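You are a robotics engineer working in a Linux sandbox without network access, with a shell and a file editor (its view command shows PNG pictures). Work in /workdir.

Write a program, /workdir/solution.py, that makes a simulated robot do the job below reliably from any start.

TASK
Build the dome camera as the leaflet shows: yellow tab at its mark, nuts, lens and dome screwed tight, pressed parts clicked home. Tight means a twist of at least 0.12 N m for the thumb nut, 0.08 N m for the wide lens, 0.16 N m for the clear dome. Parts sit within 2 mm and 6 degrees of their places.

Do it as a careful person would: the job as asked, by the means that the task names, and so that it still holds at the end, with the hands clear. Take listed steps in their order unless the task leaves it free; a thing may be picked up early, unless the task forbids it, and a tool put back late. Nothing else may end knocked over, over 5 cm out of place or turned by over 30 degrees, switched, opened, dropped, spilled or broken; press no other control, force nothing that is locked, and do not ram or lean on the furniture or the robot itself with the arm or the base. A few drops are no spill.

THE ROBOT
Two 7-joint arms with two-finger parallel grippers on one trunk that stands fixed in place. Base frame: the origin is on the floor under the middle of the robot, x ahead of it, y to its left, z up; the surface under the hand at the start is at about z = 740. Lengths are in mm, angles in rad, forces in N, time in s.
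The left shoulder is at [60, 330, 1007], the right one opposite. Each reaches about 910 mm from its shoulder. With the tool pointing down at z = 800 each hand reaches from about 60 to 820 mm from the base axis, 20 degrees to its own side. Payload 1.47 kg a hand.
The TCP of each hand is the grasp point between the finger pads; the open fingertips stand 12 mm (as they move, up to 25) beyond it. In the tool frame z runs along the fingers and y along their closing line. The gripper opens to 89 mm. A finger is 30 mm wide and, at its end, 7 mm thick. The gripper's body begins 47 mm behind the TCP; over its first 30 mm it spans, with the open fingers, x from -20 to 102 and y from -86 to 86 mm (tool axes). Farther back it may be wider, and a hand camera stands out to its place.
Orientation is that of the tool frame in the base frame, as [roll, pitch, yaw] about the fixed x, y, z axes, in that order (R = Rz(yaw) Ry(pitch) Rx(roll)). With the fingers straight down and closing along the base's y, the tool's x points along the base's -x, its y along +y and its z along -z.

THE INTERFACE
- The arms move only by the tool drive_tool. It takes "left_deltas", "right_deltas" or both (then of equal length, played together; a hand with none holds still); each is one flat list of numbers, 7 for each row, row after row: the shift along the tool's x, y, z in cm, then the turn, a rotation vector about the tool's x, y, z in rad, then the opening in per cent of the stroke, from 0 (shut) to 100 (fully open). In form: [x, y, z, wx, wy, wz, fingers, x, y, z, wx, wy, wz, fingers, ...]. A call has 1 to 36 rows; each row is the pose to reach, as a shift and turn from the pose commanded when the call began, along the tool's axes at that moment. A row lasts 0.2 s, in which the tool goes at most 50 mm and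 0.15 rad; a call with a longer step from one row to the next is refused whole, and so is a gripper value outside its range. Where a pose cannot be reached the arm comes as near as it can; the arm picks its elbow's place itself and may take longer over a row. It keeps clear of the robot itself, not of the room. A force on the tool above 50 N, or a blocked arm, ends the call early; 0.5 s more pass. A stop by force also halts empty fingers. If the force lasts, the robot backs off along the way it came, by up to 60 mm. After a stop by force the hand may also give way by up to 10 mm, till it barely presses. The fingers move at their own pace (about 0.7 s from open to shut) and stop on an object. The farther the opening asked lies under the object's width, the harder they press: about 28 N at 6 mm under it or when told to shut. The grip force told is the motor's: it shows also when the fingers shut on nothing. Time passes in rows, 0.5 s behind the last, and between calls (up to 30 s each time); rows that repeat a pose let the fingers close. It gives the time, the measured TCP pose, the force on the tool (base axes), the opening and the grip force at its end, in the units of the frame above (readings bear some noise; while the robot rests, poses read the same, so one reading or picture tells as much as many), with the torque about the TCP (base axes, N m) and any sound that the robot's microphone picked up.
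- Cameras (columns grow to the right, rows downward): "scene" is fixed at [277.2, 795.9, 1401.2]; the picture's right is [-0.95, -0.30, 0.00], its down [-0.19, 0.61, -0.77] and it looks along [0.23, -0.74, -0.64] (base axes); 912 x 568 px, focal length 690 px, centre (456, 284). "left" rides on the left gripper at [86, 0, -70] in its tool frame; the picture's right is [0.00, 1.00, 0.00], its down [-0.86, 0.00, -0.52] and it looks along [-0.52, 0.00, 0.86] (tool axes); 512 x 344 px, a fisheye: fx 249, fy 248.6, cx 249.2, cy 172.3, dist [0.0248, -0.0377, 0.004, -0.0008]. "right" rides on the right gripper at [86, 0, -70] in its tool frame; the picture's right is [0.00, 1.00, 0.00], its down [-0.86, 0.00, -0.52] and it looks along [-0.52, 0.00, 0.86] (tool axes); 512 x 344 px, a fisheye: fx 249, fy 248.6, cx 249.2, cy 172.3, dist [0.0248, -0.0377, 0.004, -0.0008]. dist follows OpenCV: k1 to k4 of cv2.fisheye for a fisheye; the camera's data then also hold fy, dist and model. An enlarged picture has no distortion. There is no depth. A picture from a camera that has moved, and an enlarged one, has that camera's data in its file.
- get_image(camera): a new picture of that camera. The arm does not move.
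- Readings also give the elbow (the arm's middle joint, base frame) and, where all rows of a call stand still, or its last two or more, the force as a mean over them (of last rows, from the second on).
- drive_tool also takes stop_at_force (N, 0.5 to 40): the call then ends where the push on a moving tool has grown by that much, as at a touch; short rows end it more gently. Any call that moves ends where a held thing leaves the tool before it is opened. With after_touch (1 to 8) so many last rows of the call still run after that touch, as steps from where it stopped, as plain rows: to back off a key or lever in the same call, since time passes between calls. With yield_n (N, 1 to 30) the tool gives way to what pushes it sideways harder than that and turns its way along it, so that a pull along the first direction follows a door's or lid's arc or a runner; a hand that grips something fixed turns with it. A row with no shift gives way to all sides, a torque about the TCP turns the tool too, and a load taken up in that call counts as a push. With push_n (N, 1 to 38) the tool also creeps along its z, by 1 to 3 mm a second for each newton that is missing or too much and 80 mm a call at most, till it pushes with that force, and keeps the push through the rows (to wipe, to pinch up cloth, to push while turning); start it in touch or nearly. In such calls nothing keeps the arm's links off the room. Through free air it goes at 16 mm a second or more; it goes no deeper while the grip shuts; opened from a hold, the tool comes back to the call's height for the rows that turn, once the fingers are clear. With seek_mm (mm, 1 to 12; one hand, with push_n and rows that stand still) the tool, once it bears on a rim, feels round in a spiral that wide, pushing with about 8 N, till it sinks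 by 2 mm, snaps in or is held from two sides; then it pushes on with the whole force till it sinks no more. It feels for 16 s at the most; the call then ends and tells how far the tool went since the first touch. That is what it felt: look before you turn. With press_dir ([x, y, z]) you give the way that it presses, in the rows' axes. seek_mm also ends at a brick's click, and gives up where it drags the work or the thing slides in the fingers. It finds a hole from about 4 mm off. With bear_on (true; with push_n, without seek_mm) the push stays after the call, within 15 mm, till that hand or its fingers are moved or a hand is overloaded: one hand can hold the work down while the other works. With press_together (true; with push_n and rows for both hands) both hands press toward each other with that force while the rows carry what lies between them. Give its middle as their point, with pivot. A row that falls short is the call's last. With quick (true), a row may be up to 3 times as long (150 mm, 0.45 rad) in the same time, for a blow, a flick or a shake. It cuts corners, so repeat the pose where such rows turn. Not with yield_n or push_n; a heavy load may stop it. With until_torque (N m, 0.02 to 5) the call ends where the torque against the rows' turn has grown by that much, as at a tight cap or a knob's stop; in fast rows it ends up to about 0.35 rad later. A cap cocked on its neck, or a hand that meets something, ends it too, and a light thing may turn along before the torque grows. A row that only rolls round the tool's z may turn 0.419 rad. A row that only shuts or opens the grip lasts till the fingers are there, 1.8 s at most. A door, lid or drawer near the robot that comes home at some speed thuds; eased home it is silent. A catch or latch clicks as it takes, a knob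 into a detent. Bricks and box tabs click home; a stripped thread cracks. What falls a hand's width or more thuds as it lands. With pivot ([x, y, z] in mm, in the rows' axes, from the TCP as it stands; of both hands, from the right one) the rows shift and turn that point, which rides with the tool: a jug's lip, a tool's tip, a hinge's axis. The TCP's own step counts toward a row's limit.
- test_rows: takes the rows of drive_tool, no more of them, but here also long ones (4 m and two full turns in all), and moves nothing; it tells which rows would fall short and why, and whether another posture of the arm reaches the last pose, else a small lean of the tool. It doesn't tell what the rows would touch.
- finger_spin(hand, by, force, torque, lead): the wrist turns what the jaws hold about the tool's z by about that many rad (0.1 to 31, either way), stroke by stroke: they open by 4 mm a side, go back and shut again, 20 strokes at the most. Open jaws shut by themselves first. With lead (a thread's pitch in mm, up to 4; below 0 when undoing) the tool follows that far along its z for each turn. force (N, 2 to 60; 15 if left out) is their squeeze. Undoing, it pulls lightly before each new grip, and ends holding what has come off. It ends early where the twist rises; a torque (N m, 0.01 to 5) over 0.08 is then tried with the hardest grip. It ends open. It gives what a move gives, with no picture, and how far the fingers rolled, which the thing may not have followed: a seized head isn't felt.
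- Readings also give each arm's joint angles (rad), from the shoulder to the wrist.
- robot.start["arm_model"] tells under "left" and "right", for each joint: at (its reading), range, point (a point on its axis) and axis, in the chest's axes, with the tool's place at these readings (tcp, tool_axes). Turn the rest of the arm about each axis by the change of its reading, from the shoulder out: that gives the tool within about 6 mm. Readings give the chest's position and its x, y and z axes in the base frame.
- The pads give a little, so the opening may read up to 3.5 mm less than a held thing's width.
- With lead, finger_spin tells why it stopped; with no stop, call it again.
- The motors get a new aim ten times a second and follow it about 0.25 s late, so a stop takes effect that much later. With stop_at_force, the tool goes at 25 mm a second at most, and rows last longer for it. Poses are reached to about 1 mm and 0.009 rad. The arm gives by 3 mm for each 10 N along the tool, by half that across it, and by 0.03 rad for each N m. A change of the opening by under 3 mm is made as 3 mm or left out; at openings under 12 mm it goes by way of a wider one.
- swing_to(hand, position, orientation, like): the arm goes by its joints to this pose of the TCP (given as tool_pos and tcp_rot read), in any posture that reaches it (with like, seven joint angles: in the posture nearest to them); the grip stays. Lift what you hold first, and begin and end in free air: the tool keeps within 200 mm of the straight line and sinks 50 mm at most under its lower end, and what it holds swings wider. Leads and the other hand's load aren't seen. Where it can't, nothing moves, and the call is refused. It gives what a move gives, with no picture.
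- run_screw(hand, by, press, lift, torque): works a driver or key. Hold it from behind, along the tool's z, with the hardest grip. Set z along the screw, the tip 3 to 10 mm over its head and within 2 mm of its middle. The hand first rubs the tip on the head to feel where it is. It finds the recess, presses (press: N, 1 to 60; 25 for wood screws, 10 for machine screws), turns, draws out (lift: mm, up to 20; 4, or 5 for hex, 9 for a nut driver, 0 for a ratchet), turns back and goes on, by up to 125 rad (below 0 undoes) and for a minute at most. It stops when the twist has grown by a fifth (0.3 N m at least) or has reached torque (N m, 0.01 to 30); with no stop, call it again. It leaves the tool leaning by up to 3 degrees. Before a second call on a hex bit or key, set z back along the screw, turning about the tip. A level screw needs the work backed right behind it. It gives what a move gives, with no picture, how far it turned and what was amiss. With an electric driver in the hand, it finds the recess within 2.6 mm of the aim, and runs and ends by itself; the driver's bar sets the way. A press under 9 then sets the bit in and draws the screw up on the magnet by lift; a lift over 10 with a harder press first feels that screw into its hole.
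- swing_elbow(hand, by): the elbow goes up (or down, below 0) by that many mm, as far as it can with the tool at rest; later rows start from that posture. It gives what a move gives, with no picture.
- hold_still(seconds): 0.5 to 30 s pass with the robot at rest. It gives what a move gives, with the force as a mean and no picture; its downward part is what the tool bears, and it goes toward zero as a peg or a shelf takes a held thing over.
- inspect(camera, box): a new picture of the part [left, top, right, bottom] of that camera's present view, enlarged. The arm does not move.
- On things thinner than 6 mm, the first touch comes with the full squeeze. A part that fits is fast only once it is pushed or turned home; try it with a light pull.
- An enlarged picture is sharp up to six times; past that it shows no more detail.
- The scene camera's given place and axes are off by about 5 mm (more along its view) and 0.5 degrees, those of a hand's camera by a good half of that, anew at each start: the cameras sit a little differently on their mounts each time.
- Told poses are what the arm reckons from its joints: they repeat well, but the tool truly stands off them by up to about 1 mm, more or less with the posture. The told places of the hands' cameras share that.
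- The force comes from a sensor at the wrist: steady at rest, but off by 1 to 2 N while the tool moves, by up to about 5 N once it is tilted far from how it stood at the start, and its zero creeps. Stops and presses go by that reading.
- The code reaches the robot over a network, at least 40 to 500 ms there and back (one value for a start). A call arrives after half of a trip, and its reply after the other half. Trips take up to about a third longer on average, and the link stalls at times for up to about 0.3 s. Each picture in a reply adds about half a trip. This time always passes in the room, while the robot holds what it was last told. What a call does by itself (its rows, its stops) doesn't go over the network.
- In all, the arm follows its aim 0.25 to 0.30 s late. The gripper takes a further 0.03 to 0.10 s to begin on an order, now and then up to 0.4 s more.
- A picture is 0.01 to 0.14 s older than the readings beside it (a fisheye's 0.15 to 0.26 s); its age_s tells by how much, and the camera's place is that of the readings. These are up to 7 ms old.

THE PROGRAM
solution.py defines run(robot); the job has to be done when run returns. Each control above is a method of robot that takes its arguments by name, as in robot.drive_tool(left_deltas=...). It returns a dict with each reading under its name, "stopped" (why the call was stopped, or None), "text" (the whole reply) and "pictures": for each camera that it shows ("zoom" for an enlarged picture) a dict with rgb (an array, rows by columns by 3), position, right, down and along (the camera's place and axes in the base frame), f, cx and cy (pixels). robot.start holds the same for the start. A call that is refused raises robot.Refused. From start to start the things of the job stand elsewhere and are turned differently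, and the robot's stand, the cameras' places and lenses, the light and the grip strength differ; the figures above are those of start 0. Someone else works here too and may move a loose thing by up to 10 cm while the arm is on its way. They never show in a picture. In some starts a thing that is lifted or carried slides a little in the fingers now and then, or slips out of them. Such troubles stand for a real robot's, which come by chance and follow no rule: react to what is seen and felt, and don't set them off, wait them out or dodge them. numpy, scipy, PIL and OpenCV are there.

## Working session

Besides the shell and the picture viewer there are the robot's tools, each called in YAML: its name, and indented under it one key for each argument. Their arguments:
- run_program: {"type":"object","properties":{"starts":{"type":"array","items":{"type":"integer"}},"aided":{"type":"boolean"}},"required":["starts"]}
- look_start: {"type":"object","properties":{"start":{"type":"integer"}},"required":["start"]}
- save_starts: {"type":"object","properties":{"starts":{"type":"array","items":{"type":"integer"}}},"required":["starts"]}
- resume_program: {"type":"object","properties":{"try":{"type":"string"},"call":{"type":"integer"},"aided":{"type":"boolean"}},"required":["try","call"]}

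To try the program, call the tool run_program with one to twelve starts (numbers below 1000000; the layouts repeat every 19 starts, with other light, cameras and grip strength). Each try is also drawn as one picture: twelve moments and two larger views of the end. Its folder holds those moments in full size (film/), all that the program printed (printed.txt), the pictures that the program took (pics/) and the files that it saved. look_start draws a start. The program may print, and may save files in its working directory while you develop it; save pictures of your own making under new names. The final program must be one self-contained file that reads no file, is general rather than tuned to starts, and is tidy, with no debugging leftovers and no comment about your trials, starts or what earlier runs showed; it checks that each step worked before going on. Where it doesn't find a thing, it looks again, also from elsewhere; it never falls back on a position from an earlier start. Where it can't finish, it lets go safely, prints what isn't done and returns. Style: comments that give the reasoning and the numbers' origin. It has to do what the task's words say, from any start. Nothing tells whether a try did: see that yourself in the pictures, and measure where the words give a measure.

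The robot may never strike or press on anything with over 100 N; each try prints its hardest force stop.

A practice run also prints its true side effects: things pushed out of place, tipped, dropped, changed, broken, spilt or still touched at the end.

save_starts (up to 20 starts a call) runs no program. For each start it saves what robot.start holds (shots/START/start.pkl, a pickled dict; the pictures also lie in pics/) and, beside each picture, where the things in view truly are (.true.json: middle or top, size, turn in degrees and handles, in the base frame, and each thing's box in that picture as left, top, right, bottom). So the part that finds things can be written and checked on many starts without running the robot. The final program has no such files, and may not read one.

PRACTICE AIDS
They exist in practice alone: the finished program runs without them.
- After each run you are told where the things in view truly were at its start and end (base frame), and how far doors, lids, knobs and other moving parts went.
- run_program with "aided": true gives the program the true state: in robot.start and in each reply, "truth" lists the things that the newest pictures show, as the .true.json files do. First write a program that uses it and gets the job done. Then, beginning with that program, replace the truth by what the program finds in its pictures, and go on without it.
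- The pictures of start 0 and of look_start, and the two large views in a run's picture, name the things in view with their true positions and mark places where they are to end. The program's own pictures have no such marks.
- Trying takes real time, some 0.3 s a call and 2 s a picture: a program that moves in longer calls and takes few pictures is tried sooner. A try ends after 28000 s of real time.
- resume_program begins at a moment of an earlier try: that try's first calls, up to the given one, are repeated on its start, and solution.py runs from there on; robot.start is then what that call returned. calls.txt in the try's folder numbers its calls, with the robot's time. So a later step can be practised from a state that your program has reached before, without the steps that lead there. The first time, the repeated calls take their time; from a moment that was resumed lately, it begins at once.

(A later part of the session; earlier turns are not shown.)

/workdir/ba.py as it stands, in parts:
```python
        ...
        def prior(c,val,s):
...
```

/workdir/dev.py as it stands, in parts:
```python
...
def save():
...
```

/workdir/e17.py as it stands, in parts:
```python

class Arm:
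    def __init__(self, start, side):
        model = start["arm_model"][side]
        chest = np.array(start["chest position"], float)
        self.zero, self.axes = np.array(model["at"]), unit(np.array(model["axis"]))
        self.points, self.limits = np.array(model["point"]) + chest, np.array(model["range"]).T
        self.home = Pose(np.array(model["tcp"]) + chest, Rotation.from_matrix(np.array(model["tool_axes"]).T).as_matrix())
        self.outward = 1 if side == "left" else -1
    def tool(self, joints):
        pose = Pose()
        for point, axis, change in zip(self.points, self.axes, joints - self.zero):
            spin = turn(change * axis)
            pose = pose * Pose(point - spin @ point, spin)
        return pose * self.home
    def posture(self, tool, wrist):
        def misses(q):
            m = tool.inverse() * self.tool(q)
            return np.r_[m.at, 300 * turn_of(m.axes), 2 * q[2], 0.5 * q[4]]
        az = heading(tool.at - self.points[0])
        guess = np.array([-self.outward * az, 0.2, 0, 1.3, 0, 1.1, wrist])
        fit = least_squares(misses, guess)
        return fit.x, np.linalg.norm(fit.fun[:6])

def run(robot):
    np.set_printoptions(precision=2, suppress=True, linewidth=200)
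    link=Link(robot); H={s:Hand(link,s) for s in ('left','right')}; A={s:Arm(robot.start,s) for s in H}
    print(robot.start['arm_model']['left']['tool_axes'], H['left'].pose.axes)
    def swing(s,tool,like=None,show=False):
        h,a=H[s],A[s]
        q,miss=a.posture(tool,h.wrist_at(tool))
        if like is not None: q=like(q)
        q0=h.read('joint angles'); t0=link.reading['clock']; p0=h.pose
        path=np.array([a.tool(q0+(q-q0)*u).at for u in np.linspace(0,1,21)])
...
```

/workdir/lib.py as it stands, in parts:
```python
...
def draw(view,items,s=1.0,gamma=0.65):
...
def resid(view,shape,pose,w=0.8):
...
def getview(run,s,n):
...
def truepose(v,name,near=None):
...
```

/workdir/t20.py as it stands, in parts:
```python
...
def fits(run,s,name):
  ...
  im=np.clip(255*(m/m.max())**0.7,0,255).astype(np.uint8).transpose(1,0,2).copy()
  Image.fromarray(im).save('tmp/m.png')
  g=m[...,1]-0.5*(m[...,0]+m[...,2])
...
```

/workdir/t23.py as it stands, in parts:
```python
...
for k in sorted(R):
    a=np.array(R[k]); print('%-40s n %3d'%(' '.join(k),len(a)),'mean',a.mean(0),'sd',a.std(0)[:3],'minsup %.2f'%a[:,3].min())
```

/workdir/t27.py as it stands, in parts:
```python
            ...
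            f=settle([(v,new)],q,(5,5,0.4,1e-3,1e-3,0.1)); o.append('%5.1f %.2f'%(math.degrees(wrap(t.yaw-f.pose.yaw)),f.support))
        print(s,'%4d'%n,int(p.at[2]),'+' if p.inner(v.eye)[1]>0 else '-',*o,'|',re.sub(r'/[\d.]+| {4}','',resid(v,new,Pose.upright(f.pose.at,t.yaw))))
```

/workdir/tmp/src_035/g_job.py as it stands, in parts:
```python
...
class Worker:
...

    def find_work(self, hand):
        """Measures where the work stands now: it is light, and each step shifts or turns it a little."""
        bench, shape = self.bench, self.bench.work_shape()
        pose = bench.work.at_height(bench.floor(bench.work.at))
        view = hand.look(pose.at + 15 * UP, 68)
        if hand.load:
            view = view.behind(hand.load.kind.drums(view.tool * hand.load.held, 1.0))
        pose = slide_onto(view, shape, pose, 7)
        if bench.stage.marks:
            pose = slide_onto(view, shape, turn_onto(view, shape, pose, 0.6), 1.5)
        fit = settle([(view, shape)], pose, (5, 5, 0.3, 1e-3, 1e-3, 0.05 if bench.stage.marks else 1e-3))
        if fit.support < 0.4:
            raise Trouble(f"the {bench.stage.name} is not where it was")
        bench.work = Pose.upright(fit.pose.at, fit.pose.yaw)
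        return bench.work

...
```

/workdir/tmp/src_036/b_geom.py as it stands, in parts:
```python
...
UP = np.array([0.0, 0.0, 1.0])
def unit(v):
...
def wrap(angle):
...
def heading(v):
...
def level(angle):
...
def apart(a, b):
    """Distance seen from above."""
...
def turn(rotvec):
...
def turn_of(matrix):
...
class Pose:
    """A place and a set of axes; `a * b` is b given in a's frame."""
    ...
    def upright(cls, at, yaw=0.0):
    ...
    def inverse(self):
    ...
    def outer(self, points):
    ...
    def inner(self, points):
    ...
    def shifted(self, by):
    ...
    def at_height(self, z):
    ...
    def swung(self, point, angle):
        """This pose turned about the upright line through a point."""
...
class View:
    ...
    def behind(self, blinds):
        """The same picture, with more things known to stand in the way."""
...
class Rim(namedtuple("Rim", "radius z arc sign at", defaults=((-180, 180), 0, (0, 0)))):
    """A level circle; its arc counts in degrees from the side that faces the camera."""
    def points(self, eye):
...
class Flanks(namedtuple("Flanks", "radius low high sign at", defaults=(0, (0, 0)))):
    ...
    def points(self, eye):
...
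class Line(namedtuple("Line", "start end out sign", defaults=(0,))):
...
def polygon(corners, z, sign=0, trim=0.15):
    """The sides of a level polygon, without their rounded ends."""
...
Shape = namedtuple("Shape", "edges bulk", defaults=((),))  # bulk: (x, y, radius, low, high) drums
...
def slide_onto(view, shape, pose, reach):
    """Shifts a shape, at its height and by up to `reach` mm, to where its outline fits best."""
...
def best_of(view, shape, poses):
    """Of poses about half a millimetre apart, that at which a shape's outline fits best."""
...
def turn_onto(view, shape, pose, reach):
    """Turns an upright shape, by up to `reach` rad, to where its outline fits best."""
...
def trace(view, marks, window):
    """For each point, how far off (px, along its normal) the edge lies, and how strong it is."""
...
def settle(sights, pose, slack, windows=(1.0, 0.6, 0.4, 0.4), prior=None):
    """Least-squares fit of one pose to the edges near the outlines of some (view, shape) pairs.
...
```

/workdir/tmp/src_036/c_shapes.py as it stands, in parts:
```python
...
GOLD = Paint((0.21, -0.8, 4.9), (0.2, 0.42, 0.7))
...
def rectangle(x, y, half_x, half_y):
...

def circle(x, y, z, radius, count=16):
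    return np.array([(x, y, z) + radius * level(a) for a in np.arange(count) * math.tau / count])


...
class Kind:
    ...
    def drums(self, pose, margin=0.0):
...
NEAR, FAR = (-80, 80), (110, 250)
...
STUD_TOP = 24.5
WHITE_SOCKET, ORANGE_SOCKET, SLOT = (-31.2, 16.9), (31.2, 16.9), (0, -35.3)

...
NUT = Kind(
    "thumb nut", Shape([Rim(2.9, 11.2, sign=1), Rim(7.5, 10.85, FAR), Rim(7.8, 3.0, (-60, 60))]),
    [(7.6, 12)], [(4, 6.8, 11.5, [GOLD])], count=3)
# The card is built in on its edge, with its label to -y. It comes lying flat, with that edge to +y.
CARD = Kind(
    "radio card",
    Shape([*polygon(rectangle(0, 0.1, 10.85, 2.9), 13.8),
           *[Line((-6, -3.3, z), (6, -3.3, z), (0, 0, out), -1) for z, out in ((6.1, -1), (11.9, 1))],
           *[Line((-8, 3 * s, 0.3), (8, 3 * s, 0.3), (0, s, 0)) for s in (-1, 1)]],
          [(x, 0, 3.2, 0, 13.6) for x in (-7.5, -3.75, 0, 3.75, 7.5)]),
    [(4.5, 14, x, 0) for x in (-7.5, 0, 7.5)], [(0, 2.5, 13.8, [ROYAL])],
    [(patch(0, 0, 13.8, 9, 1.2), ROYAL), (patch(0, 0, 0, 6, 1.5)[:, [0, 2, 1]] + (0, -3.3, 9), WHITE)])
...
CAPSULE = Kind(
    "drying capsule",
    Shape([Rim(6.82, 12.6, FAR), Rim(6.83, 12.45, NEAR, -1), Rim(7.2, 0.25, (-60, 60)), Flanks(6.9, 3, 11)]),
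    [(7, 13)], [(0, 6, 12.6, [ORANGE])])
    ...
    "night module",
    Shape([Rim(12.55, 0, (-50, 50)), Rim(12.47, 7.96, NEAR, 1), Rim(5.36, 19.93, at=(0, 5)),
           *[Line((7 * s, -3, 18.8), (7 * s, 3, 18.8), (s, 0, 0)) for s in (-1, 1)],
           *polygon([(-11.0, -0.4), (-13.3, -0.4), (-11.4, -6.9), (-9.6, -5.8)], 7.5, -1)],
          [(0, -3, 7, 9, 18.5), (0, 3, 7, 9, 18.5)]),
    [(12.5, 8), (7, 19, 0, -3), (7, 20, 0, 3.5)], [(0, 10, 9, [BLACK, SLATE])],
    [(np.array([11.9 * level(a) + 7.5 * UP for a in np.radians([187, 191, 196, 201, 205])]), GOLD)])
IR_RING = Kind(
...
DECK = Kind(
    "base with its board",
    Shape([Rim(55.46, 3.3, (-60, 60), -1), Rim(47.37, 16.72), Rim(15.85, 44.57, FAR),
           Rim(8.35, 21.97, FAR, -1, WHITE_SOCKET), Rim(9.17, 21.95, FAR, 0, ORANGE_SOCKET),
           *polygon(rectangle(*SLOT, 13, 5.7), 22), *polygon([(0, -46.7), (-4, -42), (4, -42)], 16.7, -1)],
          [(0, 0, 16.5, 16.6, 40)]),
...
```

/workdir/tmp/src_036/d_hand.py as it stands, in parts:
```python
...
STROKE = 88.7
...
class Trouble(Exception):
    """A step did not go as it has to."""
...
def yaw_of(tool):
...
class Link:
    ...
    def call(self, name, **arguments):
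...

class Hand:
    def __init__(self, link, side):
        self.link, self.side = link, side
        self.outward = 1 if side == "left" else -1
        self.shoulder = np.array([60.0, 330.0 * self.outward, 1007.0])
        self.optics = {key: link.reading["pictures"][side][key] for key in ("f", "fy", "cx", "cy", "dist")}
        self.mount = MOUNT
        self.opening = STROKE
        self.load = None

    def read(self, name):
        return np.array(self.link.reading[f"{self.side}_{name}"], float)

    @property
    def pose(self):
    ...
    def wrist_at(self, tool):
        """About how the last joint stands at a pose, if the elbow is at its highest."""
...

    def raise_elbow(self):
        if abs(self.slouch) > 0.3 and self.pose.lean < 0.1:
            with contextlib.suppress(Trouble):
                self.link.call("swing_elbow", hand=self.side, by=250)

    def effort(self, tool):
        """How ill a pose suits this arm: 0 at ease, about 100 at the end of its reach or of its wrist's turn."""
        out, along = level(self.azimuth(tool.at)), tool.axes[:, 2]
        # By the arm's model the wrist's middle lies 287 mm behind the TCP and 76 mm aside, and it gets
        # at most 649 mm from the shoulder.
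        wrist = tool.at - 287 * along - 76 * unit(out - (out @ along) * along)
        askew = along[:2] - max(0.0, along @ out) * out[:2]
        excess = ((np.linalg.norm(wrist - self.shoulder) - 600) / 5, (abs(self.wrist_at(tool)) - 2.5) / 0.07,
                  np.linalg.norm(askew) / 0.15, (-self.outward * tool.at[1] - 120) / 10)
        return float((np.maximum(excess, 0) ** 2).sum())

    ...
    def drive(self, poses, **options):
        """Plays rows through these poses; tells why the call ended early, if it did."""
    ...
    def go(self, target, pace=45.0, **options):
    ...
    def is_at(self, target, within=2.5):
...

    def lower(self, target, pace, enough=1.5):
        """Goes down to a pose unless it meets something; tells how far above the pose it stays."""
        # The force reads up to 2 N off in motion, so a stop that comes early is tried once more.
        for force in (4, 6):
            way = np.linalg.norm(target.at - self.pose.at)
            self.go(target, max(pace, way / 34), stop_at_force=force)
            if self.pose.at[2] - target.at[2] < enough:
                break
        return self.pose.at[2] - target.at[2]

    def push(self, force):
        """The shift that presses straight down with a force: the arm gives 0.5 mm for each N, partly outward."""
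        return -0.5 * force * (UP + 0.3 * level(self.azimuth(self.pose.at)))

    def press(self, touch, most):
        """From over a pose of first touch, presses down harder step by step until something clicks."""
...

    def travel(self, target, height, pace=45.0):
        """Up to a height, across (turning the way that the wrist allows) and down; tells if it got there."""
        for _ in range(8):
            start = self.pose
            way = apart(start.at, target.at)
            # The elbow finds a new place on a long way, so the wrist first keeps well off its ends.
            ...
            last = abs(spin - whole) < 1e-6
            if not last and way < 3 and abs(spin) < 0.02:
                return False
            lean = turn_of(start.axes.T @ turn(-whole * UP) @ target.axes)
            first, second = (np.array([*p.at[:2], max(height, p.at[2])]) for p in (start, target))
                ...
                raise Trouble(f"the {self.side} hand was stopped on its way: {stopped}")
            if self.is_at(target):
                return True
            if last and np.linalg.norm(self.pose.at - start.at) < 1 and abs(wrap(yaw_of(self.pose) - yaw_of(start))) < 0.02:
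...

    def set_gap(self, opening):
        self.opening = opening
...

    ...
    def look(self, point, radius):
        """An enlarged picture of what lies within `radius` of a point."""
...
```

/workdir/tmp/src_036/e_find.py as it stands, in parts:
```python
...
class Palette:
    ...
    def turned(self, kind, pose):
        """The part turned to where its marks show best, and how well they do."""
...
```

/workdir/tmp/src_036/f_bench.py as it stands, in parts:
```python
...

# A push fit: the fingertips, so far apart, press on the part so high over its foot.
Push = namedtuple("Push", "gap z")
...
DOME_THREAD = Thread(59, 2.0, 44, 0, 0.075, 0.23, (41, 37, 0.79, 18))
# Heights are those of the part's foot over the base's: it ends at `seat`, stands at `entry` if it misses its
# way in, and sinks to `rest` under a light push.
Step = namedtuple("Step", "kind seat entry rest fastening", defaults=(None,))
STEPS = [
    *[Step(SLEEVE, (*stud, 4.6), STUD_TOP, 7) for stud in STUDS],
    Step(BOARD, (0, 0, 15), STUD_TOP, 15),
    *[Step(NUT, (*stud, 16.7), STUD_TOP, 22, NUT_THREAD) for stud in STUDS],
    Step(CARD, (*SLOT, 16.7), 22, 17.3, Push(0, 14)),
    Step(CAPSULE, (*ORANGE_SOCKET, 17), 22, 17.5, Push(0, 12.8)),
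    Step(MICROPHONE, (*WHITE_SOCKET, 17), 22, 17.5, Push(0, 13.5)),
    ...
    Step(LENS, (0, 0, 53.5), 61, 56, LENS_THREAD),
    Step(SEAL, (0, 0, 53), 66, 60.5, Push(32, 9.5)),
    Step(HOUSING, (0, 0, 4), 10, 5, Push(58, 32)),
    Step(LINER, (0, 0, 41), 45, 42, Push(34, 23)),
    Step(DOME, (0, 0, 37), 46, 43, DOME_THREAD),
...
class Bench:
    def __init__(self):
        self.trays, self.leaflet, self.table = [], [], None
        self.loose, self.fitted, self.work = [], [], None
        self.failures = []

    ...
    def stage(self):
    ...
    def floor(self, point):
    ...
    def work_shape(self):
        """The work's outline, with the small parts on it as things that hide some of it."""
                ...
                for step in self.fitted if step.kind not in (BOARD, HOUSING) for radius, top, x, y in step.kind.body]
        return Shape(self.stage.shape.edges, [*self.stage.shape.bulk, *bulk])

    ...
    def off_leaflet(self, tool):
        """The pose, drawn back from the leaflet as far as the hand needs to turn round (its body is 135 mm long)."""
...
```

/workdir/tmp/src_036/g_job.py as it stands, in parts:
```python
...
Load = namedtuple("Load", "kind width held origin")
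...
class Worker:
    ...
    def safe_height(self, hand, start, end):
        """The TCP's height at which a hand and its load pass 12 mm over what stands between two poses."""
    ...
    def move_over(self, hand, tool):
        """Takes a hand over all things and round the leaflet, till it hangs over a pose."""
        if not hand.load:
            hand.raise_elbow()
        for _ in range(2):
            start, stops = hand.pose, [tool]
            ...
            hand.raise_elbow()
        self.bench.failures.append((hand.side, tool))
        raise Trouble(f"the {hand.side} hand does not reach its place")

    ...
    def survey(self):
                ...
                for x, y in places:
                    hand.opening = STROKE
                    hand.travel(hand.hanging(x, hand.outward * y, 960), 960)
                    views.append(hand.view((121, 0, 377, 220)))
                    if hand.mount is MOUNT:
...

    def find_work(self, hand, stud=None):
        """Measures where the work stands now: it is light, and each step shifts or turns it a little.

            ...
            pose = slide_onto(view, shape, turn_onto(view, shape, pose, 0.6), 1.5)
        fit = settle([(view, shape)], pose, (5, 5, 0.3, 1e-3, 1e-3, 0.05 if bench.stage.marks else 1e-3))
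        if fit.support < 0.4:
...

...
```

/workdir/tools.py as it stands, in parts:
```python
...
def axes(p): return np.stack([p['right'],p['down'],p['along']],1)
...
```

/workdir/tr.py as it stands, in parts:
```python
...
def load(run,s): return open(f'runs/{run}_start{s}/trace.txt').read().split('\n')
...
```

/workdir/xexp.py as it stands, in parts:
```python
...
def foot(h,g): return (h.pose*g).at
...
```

```bash
cd /workdir; python3 - <<'E'
import json,math
for s in (39,41,42,43,45,46):
    last={}
    for l in open(f'runs/036_start{s}/views.jsonl'):
        v=json.loads(l); T={t['name']:t for t in v['truth'] if 'centre' in t}
        if 'radio card' in T and 'round board' in T and 756<T['radio card']['foot_top_z'][0]<759 and math.dist(T['radio card']['centre'][:2],T['round board']['centre'][:2])<40:
            last=(v['n'],T['radio card']['yaw']-T['round board']['yaw'],T['radio card']['foot_top_z'],T['radio card'].get('tilt'))
    print(s,last)
E
python3 pr.py 036 "card" | cut -c1-200; python3 t23.py 036 2>&1 | cut -c1-160 | head -40
```

```text
39 (1206, -181.0, [757.0, 771.0], 0)
41 (771, -180.0, [757.0, 771.0], 0)
42 (1098, -179.0, [757.0, 771.0], 0)
43 (1286, -179.0, [757.0, 771.0], 0)
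45 (1524, -180.0, [757.0, 771.0], 0)
46 (1174, -180.0, [757.0, 771.0], 0)
adio card 39 576 I 94.5 94.5 90.9 h0.6 P 96.7:0 96.6:3 96.4:7 95.4:9 SNAP h-0.7
adio card 40 807 T T T T T T T T T T T T
adio card 41 542 I 94.3 94.3 94.3 94.3 94.5 94.5 94.3 94.3 94.2 94.5 94.3 94.6 94.3 94.3 I 94.1 94.2 90.7 h-1.1 P 96.5:1 96.3:5 96.2:8 96.1:12 95.1:14 SNAP h-0.4
adio card 42 650 I 94.4 94.1 90.9 h-0.6 P 96.8:1 96.3:4 95.7:7 SNAP h-0.6
adio card 43 621 I 94.3 89.8 SNAP h-0.0 h-0.2
adio card 45 587 I 94.4 94.4 94.4 94.6 94.3 94.3 94.4 94.4 94.3 94.3 94.6 94.4 94.1 94.1 I 94.2 94.2 94.3 94.5 94.3 94.5 94.6 94.1 94.3 94.3 94.4 94.4 94.2 94.3 I 94.3 94.3 94.1 94.1 94.5 94.6 94.0 94
adio card 45 775 I 94.4 94.5 94.2 94.3 94.4 94.4 94.2 94.2 94.5 94.6 94.5 94.5 94.4 94.4 I 94.5 94.3 94.3 94.4 94.3 94.2 94.3 94.2 94.4 94.4 94.1 94.1 94.0 94.1 I 94.3 94.3 94.0 94.0 94.2 94.2 94.2 94
adio card 45 960 I 91.1 h2.8 P 96.6:0 96.4:4 95.5:7 SNAP h0.9
adio card 46 691 I 94.1 94.2 94.9 93.9 94.7 94.5 91.3 h3.2 P 96.9:0 96.7:4 96.5:8 95.3:10 SNAP h1.5
base lying                               n  32 mean [ 0.26  0.08 -0.09  0.92] sd [0.63 0.61 0.36] minsup 0.85
base proud                               n  23 mean [ 0.34  0.14 -0.18  0.9 ] sd [0.52 0.64 0.4 ] minsup 0.84
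base with its board lying                n 214 mean [ 0.59 -0.13  0.45  0.67] sd [0.69 0.64 0.44] minsup 0.32
base with its board lying tilt           n   4 mean [ 0.52  0.54 -0.16  0.65] sd [1.68 0.48 0.18] minsup 0.47
base with its board proud                n 127 mean [ 0.44 -0.05  0.13  0.7 ] sd [0.65 0.63 0.34] minsup 0.42
base with its housing lying              n   6 mean [ 0.04  0.2  -0.17  0.78] sd [0.61 0.36 0.29] minsup 0.73
base with its housing proud              n  19 mean [ 0.3   0.12 -0.31  0.79] sd [0.56 0.48 0.5 ] minsup 0.72
board held                               n   7 mean [ 1.1  -0.31 -0.23  0.86] sd [0.38 0.36 0.47] minsup 0.80
board lying                              n   7 mean [ 0.88 -0.32 -0.14  0.9 ] sd [0.5  0.36 0.22] minsup 0.82
board proud                              n   7 mean [ 0.3  -0.24 -0.06  0.75] sd [0.52 0.58 0.36] minsup 0.69
dome liner held                          n   3 mean [ 1.33 -0.09 -0.25  0.69] sd [0.37 0.28 0.43] minsup 0.66
dome liner lying                         n   3 mean [ 0.33 -0.27 -0.13  0.8 ] sd [0.71 0.18 0.25] minsup 0.69
dome liner proud                         n   8 mean [-0.04  0.32 -0.73  0.68] sd [0.5  0.44 1.44] minsup 0.57
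drying capsule held                      n   5 mean [ 0.56 -0.23  0.1   0.73] sd [0.46 0.48 0.16] minsup 0.59
drying capsule lying                     n   6 mean [ 0.89  0.13 -0.13  0.87] sd [0.57 0.31 0.04] minsup 0.76
drying capsule lying tilt                n   2 mean [-0.54 -0.53  0.01  0.83] sd [0.25 0.17 0.01] minsup 0.77
drying capsule proud                     n  12 mean [ 0.63 -0.04 -0.91  0.9 ] sd [0.48 0.58 0.52] minsup 0.43
infrared ring held                       n   5 mean [0.45 0.15 0.41 0.81] sd [0.12 0.36 0.35] minsup 0.66
infrared ring lying                      n   7 mean [0.55 0.2  0.19 0.88] sd [0.42 0.51 0.15] minsup 0.84
infrared ring proud                      n   9 mean [0.51 0.31 0.03 0.75] sd [0.38 0.32 1.32] minsup 0.53
light seal held tilt                     n   4 mean [ 0.77  0.49 -0.26  0.88] sd [0.15 0.46 0.48] minsup 0.83
light seal lying tilt                    n   5 mean [ 0.86  0.25 -0.11  0.69] sd [0.75 1.76 0.13] minsup 0.48
light seal proud                         n   8 mean [-0.02  0.26 -0.2   0.83] sd [0.49 0.44 0.6 ] minsup 0.78
microphone held                          n   6 mean [ 0.19  0.36 -0.04  1.  ] sd [0.39 0.31 0.38] minsup 0.98
microphone lying                         n   7 mean [-0.26  0.07  0.02  1.  ] sd [0.48 0.34 0.04] minsup 0.99
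microphone proud                         n  12 mean [ 0.04  0.26 -0.34  0.98] sd [0.59 0.44 0.38] minsup 0.92
night module held                        n   6 mean [ 0.43 -0.17  0.17  0.71] sd [0.41 0.55 0.34] minsup 0.67
night module lying                       n   7 mean [0.49 0.02 0.07 0.67] sd [0.66 0.36 0.13] minsup 0.55
night module proud                       n  12 mean [ 0.49 -0.2  -0.61  0.72] sd [0.32 0.66 1.  ] minsup 0.56
radio card held                          n  13 mean [ 1.39 -0.07  0.11  0.97] sd [0.49 0.42 0.35] minsup 0.80
radio card lying                         n  16 mean [ 0.85  0.04 -0.01  0.84] sd [0.57 0.5  0.13] minsup 0.67
radio card lying tilt                    n   9 mean [-1.14 -0.13 -0.14  0.79] sd [0.8  0.75 0.08] minsup 0.72
radio card proud                         n  12 mean [ 0.12 -0.03  0.54  0.67] sd [0.45 0.52 1.64] minsup 0.51
spacer sleeve held                       n  23 mean [0.66 0.09 0.16 0.95] sd [0.73 0.61 0.33] minsup 0.80
spacer sleeve lying                      n  25 mean [0.44 0.03 0.03 0.98] sd [0.62 0.64 0.1 ] minsup 0.90
spacer sleeve lying tilt                 n   1 mean [ 0.05 -0.41 -0.15  1.  ] sd [0. 0. 0.] minsup 1.00
spacer sleeve proud                      n  23 mean [0.15 0.18 0.02 0.84] sd [0.5  0.53 0.46] minsup 0.78
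thumb nut held                           n  21 mean [ 0.18 -0.23  0.13  0.94] sd [0.62 0.33 0.35] minsup 0.91
thumb nut lying                          n  21 mean [ 0.14 -0.17  0.05  0.99] sd [0.47 0.48 0.08] minsup 0.97
thumb nut proud                          n  46 mean [ 0.14 -0.24  0.09  0.88] sd [0.58 0.5  0.92] minsup 0.77
```

```bash
cd /workdir; grep -ho "heard: [a-z, ]*" runs/03[56]_start*/trace.txt | sort | uniq -c; python3 - <<'E'
import re
def sub(f,a,b):
    s=open(f).read(); assert s.count(a)==1,(f,a,s.count(a)); open(f,'w').write(s.replace(a,b))
f='src/c_shapes.py'
sub(f,'''WHITE_SOCKET, ORANGE_SOCKET, SLOT = (-31.2, 16.9), (31.2, 16.9), (0, -35.3)''','''WHITE_SOCKET, ORANGE_SOCKET, SLOT = (-31.2, 16.9), (31.2, 16.9), (0, -35.5)''')
sub(f,'''           *polygon(rectangle(*SLOT, 13, 5.7), 22), *polygon([(0, -46.7), (-4, -42), (4, -42)], 16.7, -1)],''',
'''           *polygon(rectangle(*SLOT, 13.35, 5.95), 22), *polygon(rectangle(*SLOT, 11.95, 4.7), 22, 1)],''')
sub(f,'''    [(7.6, 12)], [(4, 6.8, 11.5, [GOLD])], count=3)''','''    [(7.6, 11.5)], [(4, 6.8, 11.5, [GOLD])], count=3)''')
sub(f,'''    Shape([Rim(12.55, 0, (-50, 50)), Rim(12.47, 7.96, NEAR, 1), Rim(5.36, 19.93, at=(0, 5)),
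           *[Line((7 * s, -3, 18.8), (7 * s, 3, 18.8), (s, 0, 0)) for s in (-1, 1)],
           *polygon([(-11.0, -0.4), (-13.3, -0.4), (-11.4, -6.9), (-9.6, -5.8)], 7.5, -1)],''',
'''    Shape([Rim(12.55, 0, (-50, 50)), Rim(12.47, 7.96, NEAR, 1), Rim(5.36, 19.93, at=(0, 5)),
           Rim(5.9, 19.9, FAR, at=(0, 5)), Rim(6.8, 19, (125, 235), 1, (0, -3.7)),
           *[Line((6.95 * s, -3, 18.8), (6.95 * s, 3, 18.8), (s, 0, 0)) for s in (-1, 1)],
           *polygon([*arc(12, (186.3, 200, 213.6)), *arc(13.75, (213.6, 200, 186.3))], 8.63)],''')
sub(f,'''    [(np.array([11.9 * level(a) + 7.5 * UP for a in np.radians([187, 191, 196, 201, 205])]), GOLD)])''',
'''    [(np.array([(x, y, 8.6) for x, y in arc(12.9, (190, 195, 200, 205, 210))]), GOLD)])''')
sub(f,'''def circle(x, y, z, radius, count=16):''','''def arc(radius, degrees):
    return [radius * level(angle)[:2] for angle in np.radians(degrees)]


def circle(x, y, z, radius, count=16):''')
sub(f,'''# The card is built in on its edge, with its label to -y. It comes lying flat, with that edge to +y.''',
'''# The card has a label on each face. It is built in on its edge and comes lying flat, with that edge to +y.''')
sub(f,'''           *[Line((-6, -3.3, z), (6, -3.3, z), (0, 0, out), -1) for z, out in ((6.1, -1), (11.9, 1))],''',
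'''           *[Line((-6, y, z), (6, y, z), (0, 0, out), -1) for y in (-3.3, 3.3) for z, out in ((6.1, -1), (11.9, 1))],''')
f='src/f_bench.py'
sub(f,'''        return Shape(self.stage.shape.edges, [*self.stage.shape.bulk, *bulk])''',
'''        # Once the nuts are down, they show best how the board is turned.
        nuts = [rim._replace(z=rim.z + step.seat[2], at=step.seat[:2]) for rim in NUT.shape.edges[:2]
                for step in self.finished if step.kind is NUT and self.stage is DECK]
        return Shape([*self.stage.shape.edges, *nuts], [*self.stage.shape.bulk, *bulk])''')
sub(f,'''        self.loose, self.fitted, self.work = [], [], None
        self.failures = []''','''        self.loose, self.work = [], None
        self.fitted, self.finished = [], []  # the steps whose parts are on the work, and are also fastened
        self.failures = []''')
E
cat > t28.py <<'E'
from t20 import *
import itertools
# card shape: bias of the held card against the deck's, along the camera's direction
rows=[]
for s in (39,41,42,43,45,46):
    for n,p,sup,c in fits('036',s,'radio card'):
        if p.at[2]>790:
            v=getview('036',s,n); t=truepose(v,'radio card')
            if t is not None: rows.append((s,n,v,p,t))
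def shape(top,lab,foot,hy=2.9,ly=3.3):
    return Shape([*polygon(rectangle(0, 0, 10.85, hy), top),
           *[Line((-6, y, z+lab), (6, y, z+lab), (0, 0, out), -1) for y in (-ly, ly) for z, out in ((6.1, -1), (11.9, 1))],
           *[Line((-8, 3 * s, foot), (8, 3 * s, foot), (0, s, 0)) for s in (-1, 1)]],
          [(x, 0, 3.2, 0, top-.2) for x in (-7.5, -3.75, 0, 3.75, 7.5)])
for s,n,v,p,t in rows:
    sh=shape(13.8,0,0.3); f=settle([(v,sh)],slide_onto(v,sh,p,2),(1,1,0.4,.02,.02,1e-3))
    d=level(yaw_of(v.tool))
    print(s,n,'+' if p.inner(v.eye)[1]>0 else '-','%.2f z%.1f'%((t.at-f.pose.at)@d,t.at[2]-f.pose.at[2]),'sup %.2f'%f.support,re.sub(r'/[\d.]+| {4}','',resid(v,sh,f.pose)))
v=rows[0][2]; w=rows[-1][2]
Image.fromarray(np.hstack([draw(r[2],[(shape(13.8,0,.3),r[3])],1.0) for r in (rows[0],rows[4])])).save('tmp/m.png')
E
python3 t28.py
```

```text
     26 heard: snap
39 607 - 1.75 z-0.2 sup 0.80 -0.36  -  0.16  0.04  0.07 -0.02  -  - -0.01  -
41 572 - 2.08 z0.1 sup 0.97 -0.05  -  0.15  -  0.07 -0.01  -  - -0.01  -
41 618 - 1.31 z0.0 sup 1.00 -0.04  -  0.18  -  0.08 -0.04  -  - -0.04  -
42 688 - 0.81 z-0.2 sup 0.88 -0.15  -  0.17  -  0.08 -0.04  -  - -0.00  -
43 652 - 1.91 z-0.1 sup 0.94 -0.09  0.01  0.17  -  0.08 -0.02  -  -  0.04  -
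45 617 - 1.42 z0.5 sup 0.93 -0.20  -  0.09  -  0.07 -0.04  -  - -0.01  -
45 658 - 1.55 z0.4 sup 0.96 -0.17 -0.00  0.06  -  0.08 -0.03  -  - -0.00  -
45 695 - 0.82 z0.3 sup 0.93 -0.20  -  0.08  -  0.06 -0.06  -  - -0.04  -
45 784 - 2.22 z-0.5 sup 1.00 -0.04  -  0.10  -  0.11 -0.01  -  -  0.03  -
45 828 - 1.73 z-0.6 sup 1.00 -0.05  -  0.14  -  0.09 -0.03  -  - -0.00  -
45 870 - 1.88 z0.5 sup 1.00 -0.05  -  0.14  -  0.08 -0.03  -  - -0.00  -
45 978 + 1.22 z-0.2 sup 0.98  0.13  - -0.13  -  -  -  0.13 -0.03  -  0.04
46 727 + 0.72 z0.2 sup 1.00  0.11  - -0.08  -  -  -  0.14 -0.05  -  0.00
```

View /workdir/tmp/m.png

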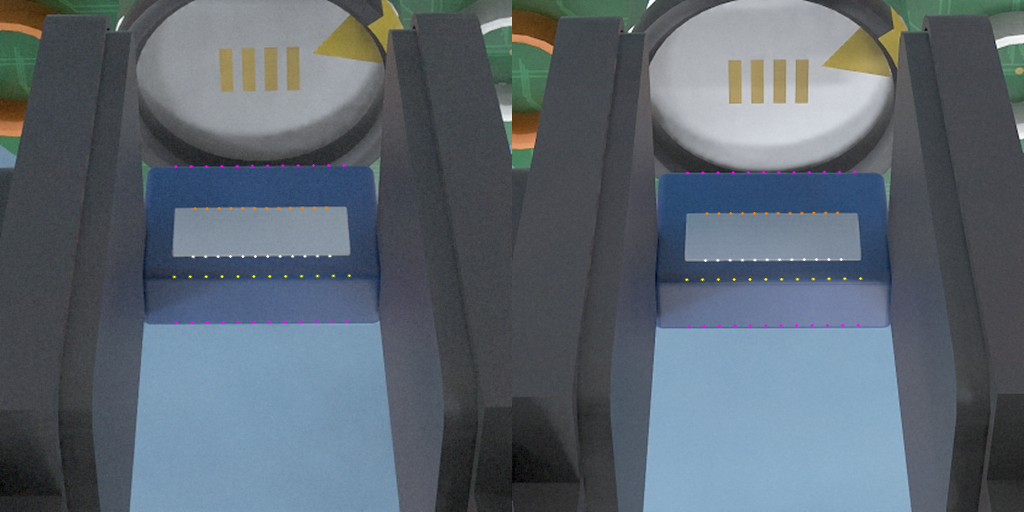

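```bash
cd /workdir; cat > ed.py <<'E'
def sub(f,a,b):
    f='src/'+f; s=open(f).read(); assert s.count(a)==1,(f,a,s.count(a)); open(f,'w').write(s.replace(a,b))
def between(f,a,b,new):
    f='src/'+f; s=open(f).read(); assert s.count(a)==1,(f,a,s.count(a)); i=s.index(a); j=s.index(b,i+len(a)); open(f,'w').write(s[:i]+new+s[j:])
E
python3 - <<'E'
from ed import *
between('c_shapes.py','''    Shape([*polygon(rectangle(0, 0.1, 10.85, 2.9), 13.8),''','''    [(4.5, 14, x, 0)''',
'''    Shape([*polygon(rectangle(0, 0, 10.85, 2.8), 13.1),
           *[Line((-6, y, z), (6, y, z), (0, 0, out), -1) for y in (-3.3, 3.3) for z, out in ((5.3, -1), (11.2, 1))],
           *[Line((-8, 3 * s, -0.4), (8, 3 * s, -0.4), (0, s, 0)) for s in (-1, 1)]],
          [(x, 0, 3.1, 0, 12.9) for x in (-7.5, -3.75, 0, 3.75, 7.5)]),
''')
# ---- hand
sub('d_hand.py','''class Hand:
    def __init__(self, link, side):
        self.link, self.side = link, side
        self.outward = 1 if side == "left" else -1
        self.shoulder = np.array([60.0, 330.0 * self.outward, 1007.0])
''','''class Arm:
    """An arm's joints, by the robot's own model. The trunk stands upright, so the chest's axes are the base's."""

    def __init__(self, model, chest):
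        self.zero, self.limits = np.array(model["at"]), np.array(model["range"]).T
        self.points, self.axes = np.add(model["point"], chest), unit(np.array(model["axis"]))
        self.home = Pose(np.add(model["tcp"], chest), Rotation.from_matrix(np.transpose(model["tool_axes"])).as_matrix())

    def tool(self, joints):
        pose = Pose()
        for point, axis, change in zip(self.points, self.axes, joints - self.zero):
            spin = turn(change * axis)
            pose = pose * Pose(point - spin @ point, spin)
        return pose * self.home

    def posture(self, tool, wrist):
        """The joint angles for a pose with the elbow up: upper arm and forearm (joints 3 and 5) rolled the least."""
        def misses(joints):
            miss = tool.inverse() * self.tool(joints)
            return np.r_[miss.at, 300 * turn_of(miss.axes), 2 * joints[2], 0.5 * joints[4]]

        guess = [self.axes[0, 2] * heading(tool.at - self.points[0]), 0.2, 0, 1.3, 0, 1.1, wrist]
        return np.clip(least_squares(misses, guess).x, *self.limits)


class Hand:
    def __init__(self, link, side):
        self.link, self.side = link, side
        self.outward = 1 if side == "left" else -1
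        self.arm = Arm(link.reading["arm_model"][side], link.reading["chest position"])
        self.shoulder = self.arm.points[0]
''')
between('d_hand.py','''    def raise_elbow(self):''','''    def effort(''','''    def straighten(self):
        """Rows let the elbow wander till a joint meets its end. This swings it back, if the hand is empty."""
        pose, joints = self.pose, self.read("joint angles")
        posture = self.arm.posture(pose, self.wrist - self.slouch)
        if self.load or np.abs(posture - joints).max() < 0.45:
            return
        # The tool strays from its place meanwhile, farthest halfway; if that is far, it is first lifted by as much.
        stray = np.linalg.norm(self.arm.tool((joints + posture) / 2).at - pose.at)
        if stray > 6:
            self.go(pose.shifted(stray * UP))
        with contextlib.suppress(Trouble):
            self.link.call("swing_to", hand=self.side, position=self.read("tool_pos").tolist(),
                           orientation=self.read("tcp_rot").tolist(), like=posture.tolist())
        if stray > 6:
            self.go(pose)

''')
between('d_hand.py','''    def lower(self, target''','''    def push(''','''    def lower(self, target, pace, enough=1.5, back=UP):
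        """Goes down (against `back`) to a pose unless it meets something; tells how far short it stays."""
        # The force reads up to 2 N off in motion, so a stop that comes early is tried once more.
        for force in (4, 6):
            way = np.linalg.norm(target.at - self.pose.at)
            self.go(target, max(pace, way / 34), stop_at_force=force)
            short = (self.pose.at - target.at) @ back
            if short < enough:
                break
        return short

''')
between('d_hand.py','''    def press(self, touch, most):''','''    def travel(''','''    def press(self, home, silent):
        """Presses down, harder step by step, and eases off; tells if the part under the fingertips went home.

        A part is home when it clicks, and a silent one when it bears 12 N with the tool at the height of `home`.
        The task's push fits take up to 45 N, and the robot stops at 50 N.
        """
        clicks, zero, pushed = self.link.clicks, self.read("ft_force"), np.zeros(3)
        self.lower(home.shifted(-3 * UP), 1.2, 7)
        for _ in range(18):
            force = self.read("ft_force") - zero
            done = self.link.clicks > clicks or (silent and force[2] > 12 and self.pose.at[2] < home.at[2] + 1.8)
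            if done or force[2] > 46:
                break
            # Giving way to the side keeps the light work from sliding off under the push.
            step = self.push(0.9 * min(7.0, 47.5 - force[2])) + 0.2 * force * (1, 1, 0)
            stopped = self.drive([self.pose.shifted(share * step) for share in (0.5, 1, 1)])
            pushed = np.zeros(3) if stopped else pushed + step
        self.drive([self.pose.shifted(-share * pushed) for share in (0.5, 1, 1)])
        return done

''')
sub('d_hand.py','''        for _ in range(8):
            start = self.pose
''','''        tries = 0
        for _ in range(8):
            start = self.pose
''')
between('d_hand.py','''            if self.is_at(target):
                return True''','''    def set_gap''','''            tries += last and len(poses) <= 36
            if self.is_at(target) or tries == 2:
                break
        return self.is_at(target)

''')
sub('d_hand.py','''            if not last and way < 3 and abs(spin) < 0.02:
                return False
''','''            if not last and way < 3 and abs(spin) < 0.02:
                break
''')
# ---- bench
between('f_bench.py','''# A push fit:''','''# Heights are those''','''# A push fit: the fingertips, so far apart, press on the part so high over its foot. A silent one has no catch.
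Push = namedtuple("Push", "gap z silent", defaults=(False,))
# How the other hand keeps the work from turning: its shut fingertips come from above, or else from the side, to a
# radius and a height, and bear on it with a lean and a force.
Hold = namedtuple("Hold", "radius z lean force sideways", defaults=(False,))
# A thread. The fingers turn it with their tips at height z and `offset` mm off its axis, in about so many strokes,
# till the twist reaches `snug`. They then tighten it to `tight`, a third or more over the task's figure, in steps
# of up to `pace` rad, which add at most about as much twist as that.
Thread = namedtuple("Thread", "width z offset strokes snug tight pace hold")
NUT_THREAD = Thread(15, 23.6, 9, 18, 0.06, 0.16, 0.35, Hold(29.5, 25.5, 0.52, 12))
# The lens would turn the infrared ring along, so that one is held, by the edge of its flange.
LENS_THREAD = Thread(30, 59, 0, 9, 0.05, 0.125, 0.35, Hold(22.4, 46.9, 0.79, 16, True))
DOME_THREAD = Thread(59, 44, 0, 9, 0.075, 0.23, 0.16, Hold(41, 37, 0.79, 18))
''')
sub('f_bench.py','''    Step(CARD, (*SLOT, 16.7), 22, 17.3, Push(0, 14)),
    Step(CAPSULE, (*ORANGE_SOCKET, 17), 22, 17.5, Push(0, 12.8)),''','''    Step(CARD, (0, -35.8, 16.7), 22, 17.3, Push(0, 14)),
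    Step(CAPSULE, (*ORANGE_SOCKET, 17), 22, 17.5, Push(0, 12.8, True)),''')
sub('f_bench.py','Push(32, 9.5)','Push(33, 9.5, True)')
sub('f_bench.py','Push(34, 23)','Push(36, 23, True)')
# ---- job
between('g_job.py','''        if not hand.load:
            hand.raise_elbow()
        for _ in range(2):''','''        self.bench.failures.append((hand.side, tool))
        raise Trouble(f"the {hand.side} hand does not reach''','''        hand.straighten()
        for _ in range(2):
            start, stops = hand.pose, [tool]
            if abs(hand.wrist_at(tool) - hand.wrist_at(start)) > 0.3:
                stops[:0] = [self.bench.off_leaflet(p) for p in (start, tool) if self.bench.off_leaflet(p) is not p]
            for stop in stops:
                stop = stop.at_height(max(stop.at[2], self.safe_height(hand, stop, stop)))
                arrived = hand.travel(stop, self.safe_height(hand, hand.pose, stop), 24 if hand.load else 45)
            hand.straighten()
            if arrived:
                return
''')
sub('g_job.py','''                    hand.opening = STROKE
                    hand.travel(''','''                    hand.opening = STROKE
                    hand.straighten()
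                    hand.travel(''')
between('g_job.py','''    def find_work(self, hand, stud=None):''','''        fit = settle([(view, shape)], pose, (5, 5, 0.3''','''    def find_work(self, hand):
        """Measures where the work stands now: it is light, and each step shifts or turns it a little."""
        bench, shape = self.bench, self.bench.work_shape()
        pose = bench.work.at_height(bench.floor(bench.work.at))
        view = hand.look(pose.at + 15 * UP, 68)
        if hand.load:
            view = view.behind(hand.load.kind.drums(view.tool * hand.load.held, 1.0))
        pose = slide_onto(view, shape, pose, 9)
        if bench.stage.marks:
            pose = slide_onto(view, shape, turn_onto(view, shape, pose, 0.6), 1.5)
''')
E
cat > t29.py <<'E'
from t20 import *
E1=[];E2=[];E0=[]
for s in (39,40,41,42,43,45,46):
    L=open(f'runs/036_start{s}/trace.txt').read().split('\n'); on=False; done=[]
    for l in L:
        m=re.search(r'FIT base with its board view (\d+) \[(.*?)\] yaw (\S+) lean \S+ sup (\S+)',l)
        if 'RUN_DOWN' in l and 'nut' in l:
            on=True; stud=np.array([float(x) for x in re.search(r'@\[(.*?)\]',l)[1].split()]); prior=last
            b=Bench(); k=[i for i,st in enumerate(STEPS) if st.kind is NUT and apart(st.seat,stud)<1][0]; b.fitted=STEPS[:k+1]; b.finished=STEPS[:k]; sh=b.work_shape()
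        if 'TIGHTEN' in l or 'TROUBLE' in l: on=False
        if m:
            p=Pose.upright([float(x) for x in m[2].split()],math.radians(float(m[3])))
            if on:
                v=getview('036',s,int(m[1])); t=truepose(v,'round board'); axis=prior.outer(stud)
                a=best_of(v,sh,[prior.swung(axis,x) for x in np.arange(-.5,.5,.02)])
                q=slide_onto(v,sh,prior,20); c=prior.swung(axis,wrap(heading(axis-q.at)-heading(axis-prior.at)))
                for E,z in ((E0,p),(E1,a),(E2,c)): E.append((math.degrees(wrap(t.yaw-z.yaw)),apart(t.at,z.at)))
            else: last=p
for E in (E0,E1,E2): E=np.array(E); print(len(E),E.mean(0),E.std(0),abs(E).max(0))
E
python3 t29.py
```

```text
109 [-0.43  0.93] [1.2  0.46] [4.5  2.16]
109 [-0.38  1.99] [2.42 1.19] [10.65  6.29]
109 [-0.15  2.08] [3.28 1.56] [14.74 11.66]
```

```bash
cd /workdir; python3 - <<'E'
from ed import *
between('g_job.py','''    def find_work(self, hand):''','''        fit = settle([(view, shape)], pose, (5, 5, 0.3''','''    def find_work(self, hand, stud=None):
        """Measures where the work stands now: it is light, and each step shifts or turns it a little.

        If it may have swung round one of its studs, the place of its middle tells by how much.
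        """
        bench, shape = self.bench, self.bench.work_shape()
        pose = bench.work.at_height(bench.floor(bench.work.at))
        view = hand.look(pose.at + 15 * UP, 68)
        if hand.load:
            view = view.behind(hand.load.kind.drums(view.tool * hand.load.held, 1.0))
        pose = slide_onto(view, shape, pose, 20 if stud else 10)
        if stud:
            pose = Pose.upright(pose.at, heading(bench.work.outer(stud) - pose.at) - heading(stud))
        if bench.stage.marks:
            pose = slide_onto(view, shape, turn_onto(view, shape, pose, 0.1 if stud else 0.6), 1.5)
''')
E
cat > t29.py <<'E'
from t20 import *
import sys
R={}
class H:
    load=None
    def look(s,*a): return s.v
class W(Worker):
    def __init__(s): s.bench=Bench()
_s0=settle
def settle_(*a,**k):
    global F
    F=_s0(*a,**k); return F
Worker.find_work.__globals__['settle']=settle_
for s in (39,41,42,43,45,46):
    L=open(f'runs/036_start{s}/trace.txt').read().split('\n'); on=False; k=0; ins=False; held=None
    for i,l in enumerate(L):
        m=re.search(r' DO (.*)@\[(.*?)\]',l)
        if m:
            seat=np.array([float(x) for x in m[2].split()]); k=min((j for j,st in enumerate(STEPS) if st.kind.name==m[1]),key=lambda j:apart(STEPS[j].seat,seat)); ins=False
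        if '= insert True' in l or 'STANDING' in l: ins=True
        if 'RUN_DOWN' in l and 'nut' in l: on=True
        if 'TIGHTEN' in l or 'TROUBLE' in l: on=False
        m=re.search(r'FIT (.*) view (\d+) \[(.*?)\] yaw (\S+) lean \S+ sup (\S+) n \d+ moved \[(.*?)\] (\S+)',l)
        if m:
            p=Pose.upright([float(x) for x in m[3].split()],math.radians(float(m[4])))
            if m[1]!='base with its board': held=(int(m[2]),p); continue
            w=W(); b=w.bench; b.fitted=STEPS[:k+ins]; b.finished=STEPS[:k]
            b.work=Pose.upright(p.at-[float(x) for x in m[6].split()],p.yaw-math.radians(float(m[7])))
            h=H(); h.v=v=getview('036',s,int(m[2])); t=truepose(v,'round board')
            if t is None or b.stage is not DECK: continue
            tag='stud' if on else 'other'
            if 'INSERT' in L[i+1]: h.load=Load(STEPS[k].kind,0,v.tool.inverse()*held[1],None); tag='aim'
            try: w.find_work(h,STEPS[k].seat if on else None)
            except Trouble: print('low',s,m[2],tag,F.support,m[5])
            z=F.pose; d=level(yaw_of(v.tool))
            R.setdefault(tag,[]).append((math.degrees(wrap(t.yaw-z.yaw)),(t.at-z.at)@d,apart(t.at,z.at),F.support,math.degrees(wrap(t.yaw-p.yaw)),apart(t.at,p.at),float(m[5])))
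for tag,E in R.items(): E=np.array(E); print(tag,len(E),'mean',E.mean(0),'sd',E.std(0),'max',E.max(0),'min',E.min(0))
E
python3 t29.py
```

```text
low 41 783 other 0.2011070110701107 0.20
low 43 564 stud 0.35365853658536583 0.71
low 45 521 stud 0.30038022813688214 0.66
low 46 559 stud 0.34036144578313254 0.69
other 153 mean [-0.16  0.63  1.09  0.72 -0.19  1.1   0.7 ] sd [0.51 2.7  2.67 0.09 0.6  2.67 0.09] max [ 1.15 32.84 33.4   0.93  1.5  33.46  0.85] min [-1.44 -1.57  0.02  0.2  -1.8   0.09  0.2 ]
aim 64 mean [-0.03  0.44  0.97  0.72  0.06  0.96  0.71] sd [0.75 0.84 0.57 0.09 0.95 0.49 0.08] max [4.18 3.59 3.89 0.93 4.3  2.46 0.87] min [-1.04 -1.1   0.24  0.43 -1.4   0.12  0.47]
stud 94 mean [ 0.15  0.32  1.15  0.68 -0.42  0.93  0.65] sd [1.56 1.19 0.87 0.11 1.22 0.46 0.1 ] max [4.98 2.08 5.29 0.96 4.4  2.16 0.96] min [-5.38 -5.29  0.1   0.3  -4.5   0.18  0.32]
```

```bash
cd /workdir; cat >> t29.py <<'E'
E
python3 - <<'E'
s=open('/workdir/t29.py').read()
s=s.replace("            R.setdefault(","            if apart(t.at,z.at)>2.3 and F.support>.25 or abs(wrap(t.yaw-z.yaw))>.05: print(s,m[2],tag,'k',k,'prior err',(t.at-b0.at)[:2],'%.1f'%math.degrees(wrap(t.yaw-b0.yaw)),'new err',(t.at-z.at)[:2],'%.1f'%math.degrees(wrap(t.yaw-z.yaw)),'sup %.2f'%F.support); IM.append(draw(v,[(b.work_shape(),z)],0.8))\n            R.setdefault(").replace("h=H();","b0=b.work; h=H();").replace("R={}","R={};IM=[]")
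s+="\nIM=IM[:6]+[IM[0]*0]*(6-len(IM[:6]));Image.fromarray(np.vstack([np.hstack(IM[:3]),np.hstack(IM[3:6])])).save('tmp/m.png')\n"
open('/workdir/t29.py','w').write(s)
E
python3 t29.py | grep -v mean
```

```text
41 225 stud k 4 prior err [ 2.45 -2.16] 8.7 new err [-0.88  0.14] -4.8 sup 0.62
41 357 stud k 5 prior err [-2.58  3.31] -6.8 new err [0.01 0.52] 5.0 sup 0.59
41 486 stud k 6 prior err [-2.05  4.29] -4.3 new err [2.31 1.79] -3.7 sup 0.41
low 41 783 other 0.2011070110701107 0.20
42 394 stud k 5 prior err [-1.44  2.52] -4.7 new err [ 0.97 -0.96] 3.4 sup 0.49
42 530 stud k 6 prior err [-0.49  3.97] -6.9 new err [3.05 0.76] -5.4 sup 0.47
low 43 564 stud 0.35365853658536583 0.71
43 564 stud k 6 prior err [ 1.35 -5.41] 8.5 new err [0.65 5.25] 2.7 sup 0.35
45 401 stud k 5 prior err [-4.3   5.49] -14.0 new err [-1.46  1.37] -4.4 sup 0.57
low 45 521 stud 0.30038022813688214 0.66
45 521 stud k 6 prior err [-7.78  7.48] -16.2 new err [4.6  1.35] -2.2 sup 0.30
low 46 559 stud 0.34036144578313254 0.69
46 559 stud k 6 prior err [ 3.84 -4.91] 8.8 new err [0.14 4.32] 1.9 sup 0.34
46 1040 aim k 13 prior err [-5.34  1.22] 4.4 new err [-1.69 -3.5 ] 4.2 sup 0.43
```

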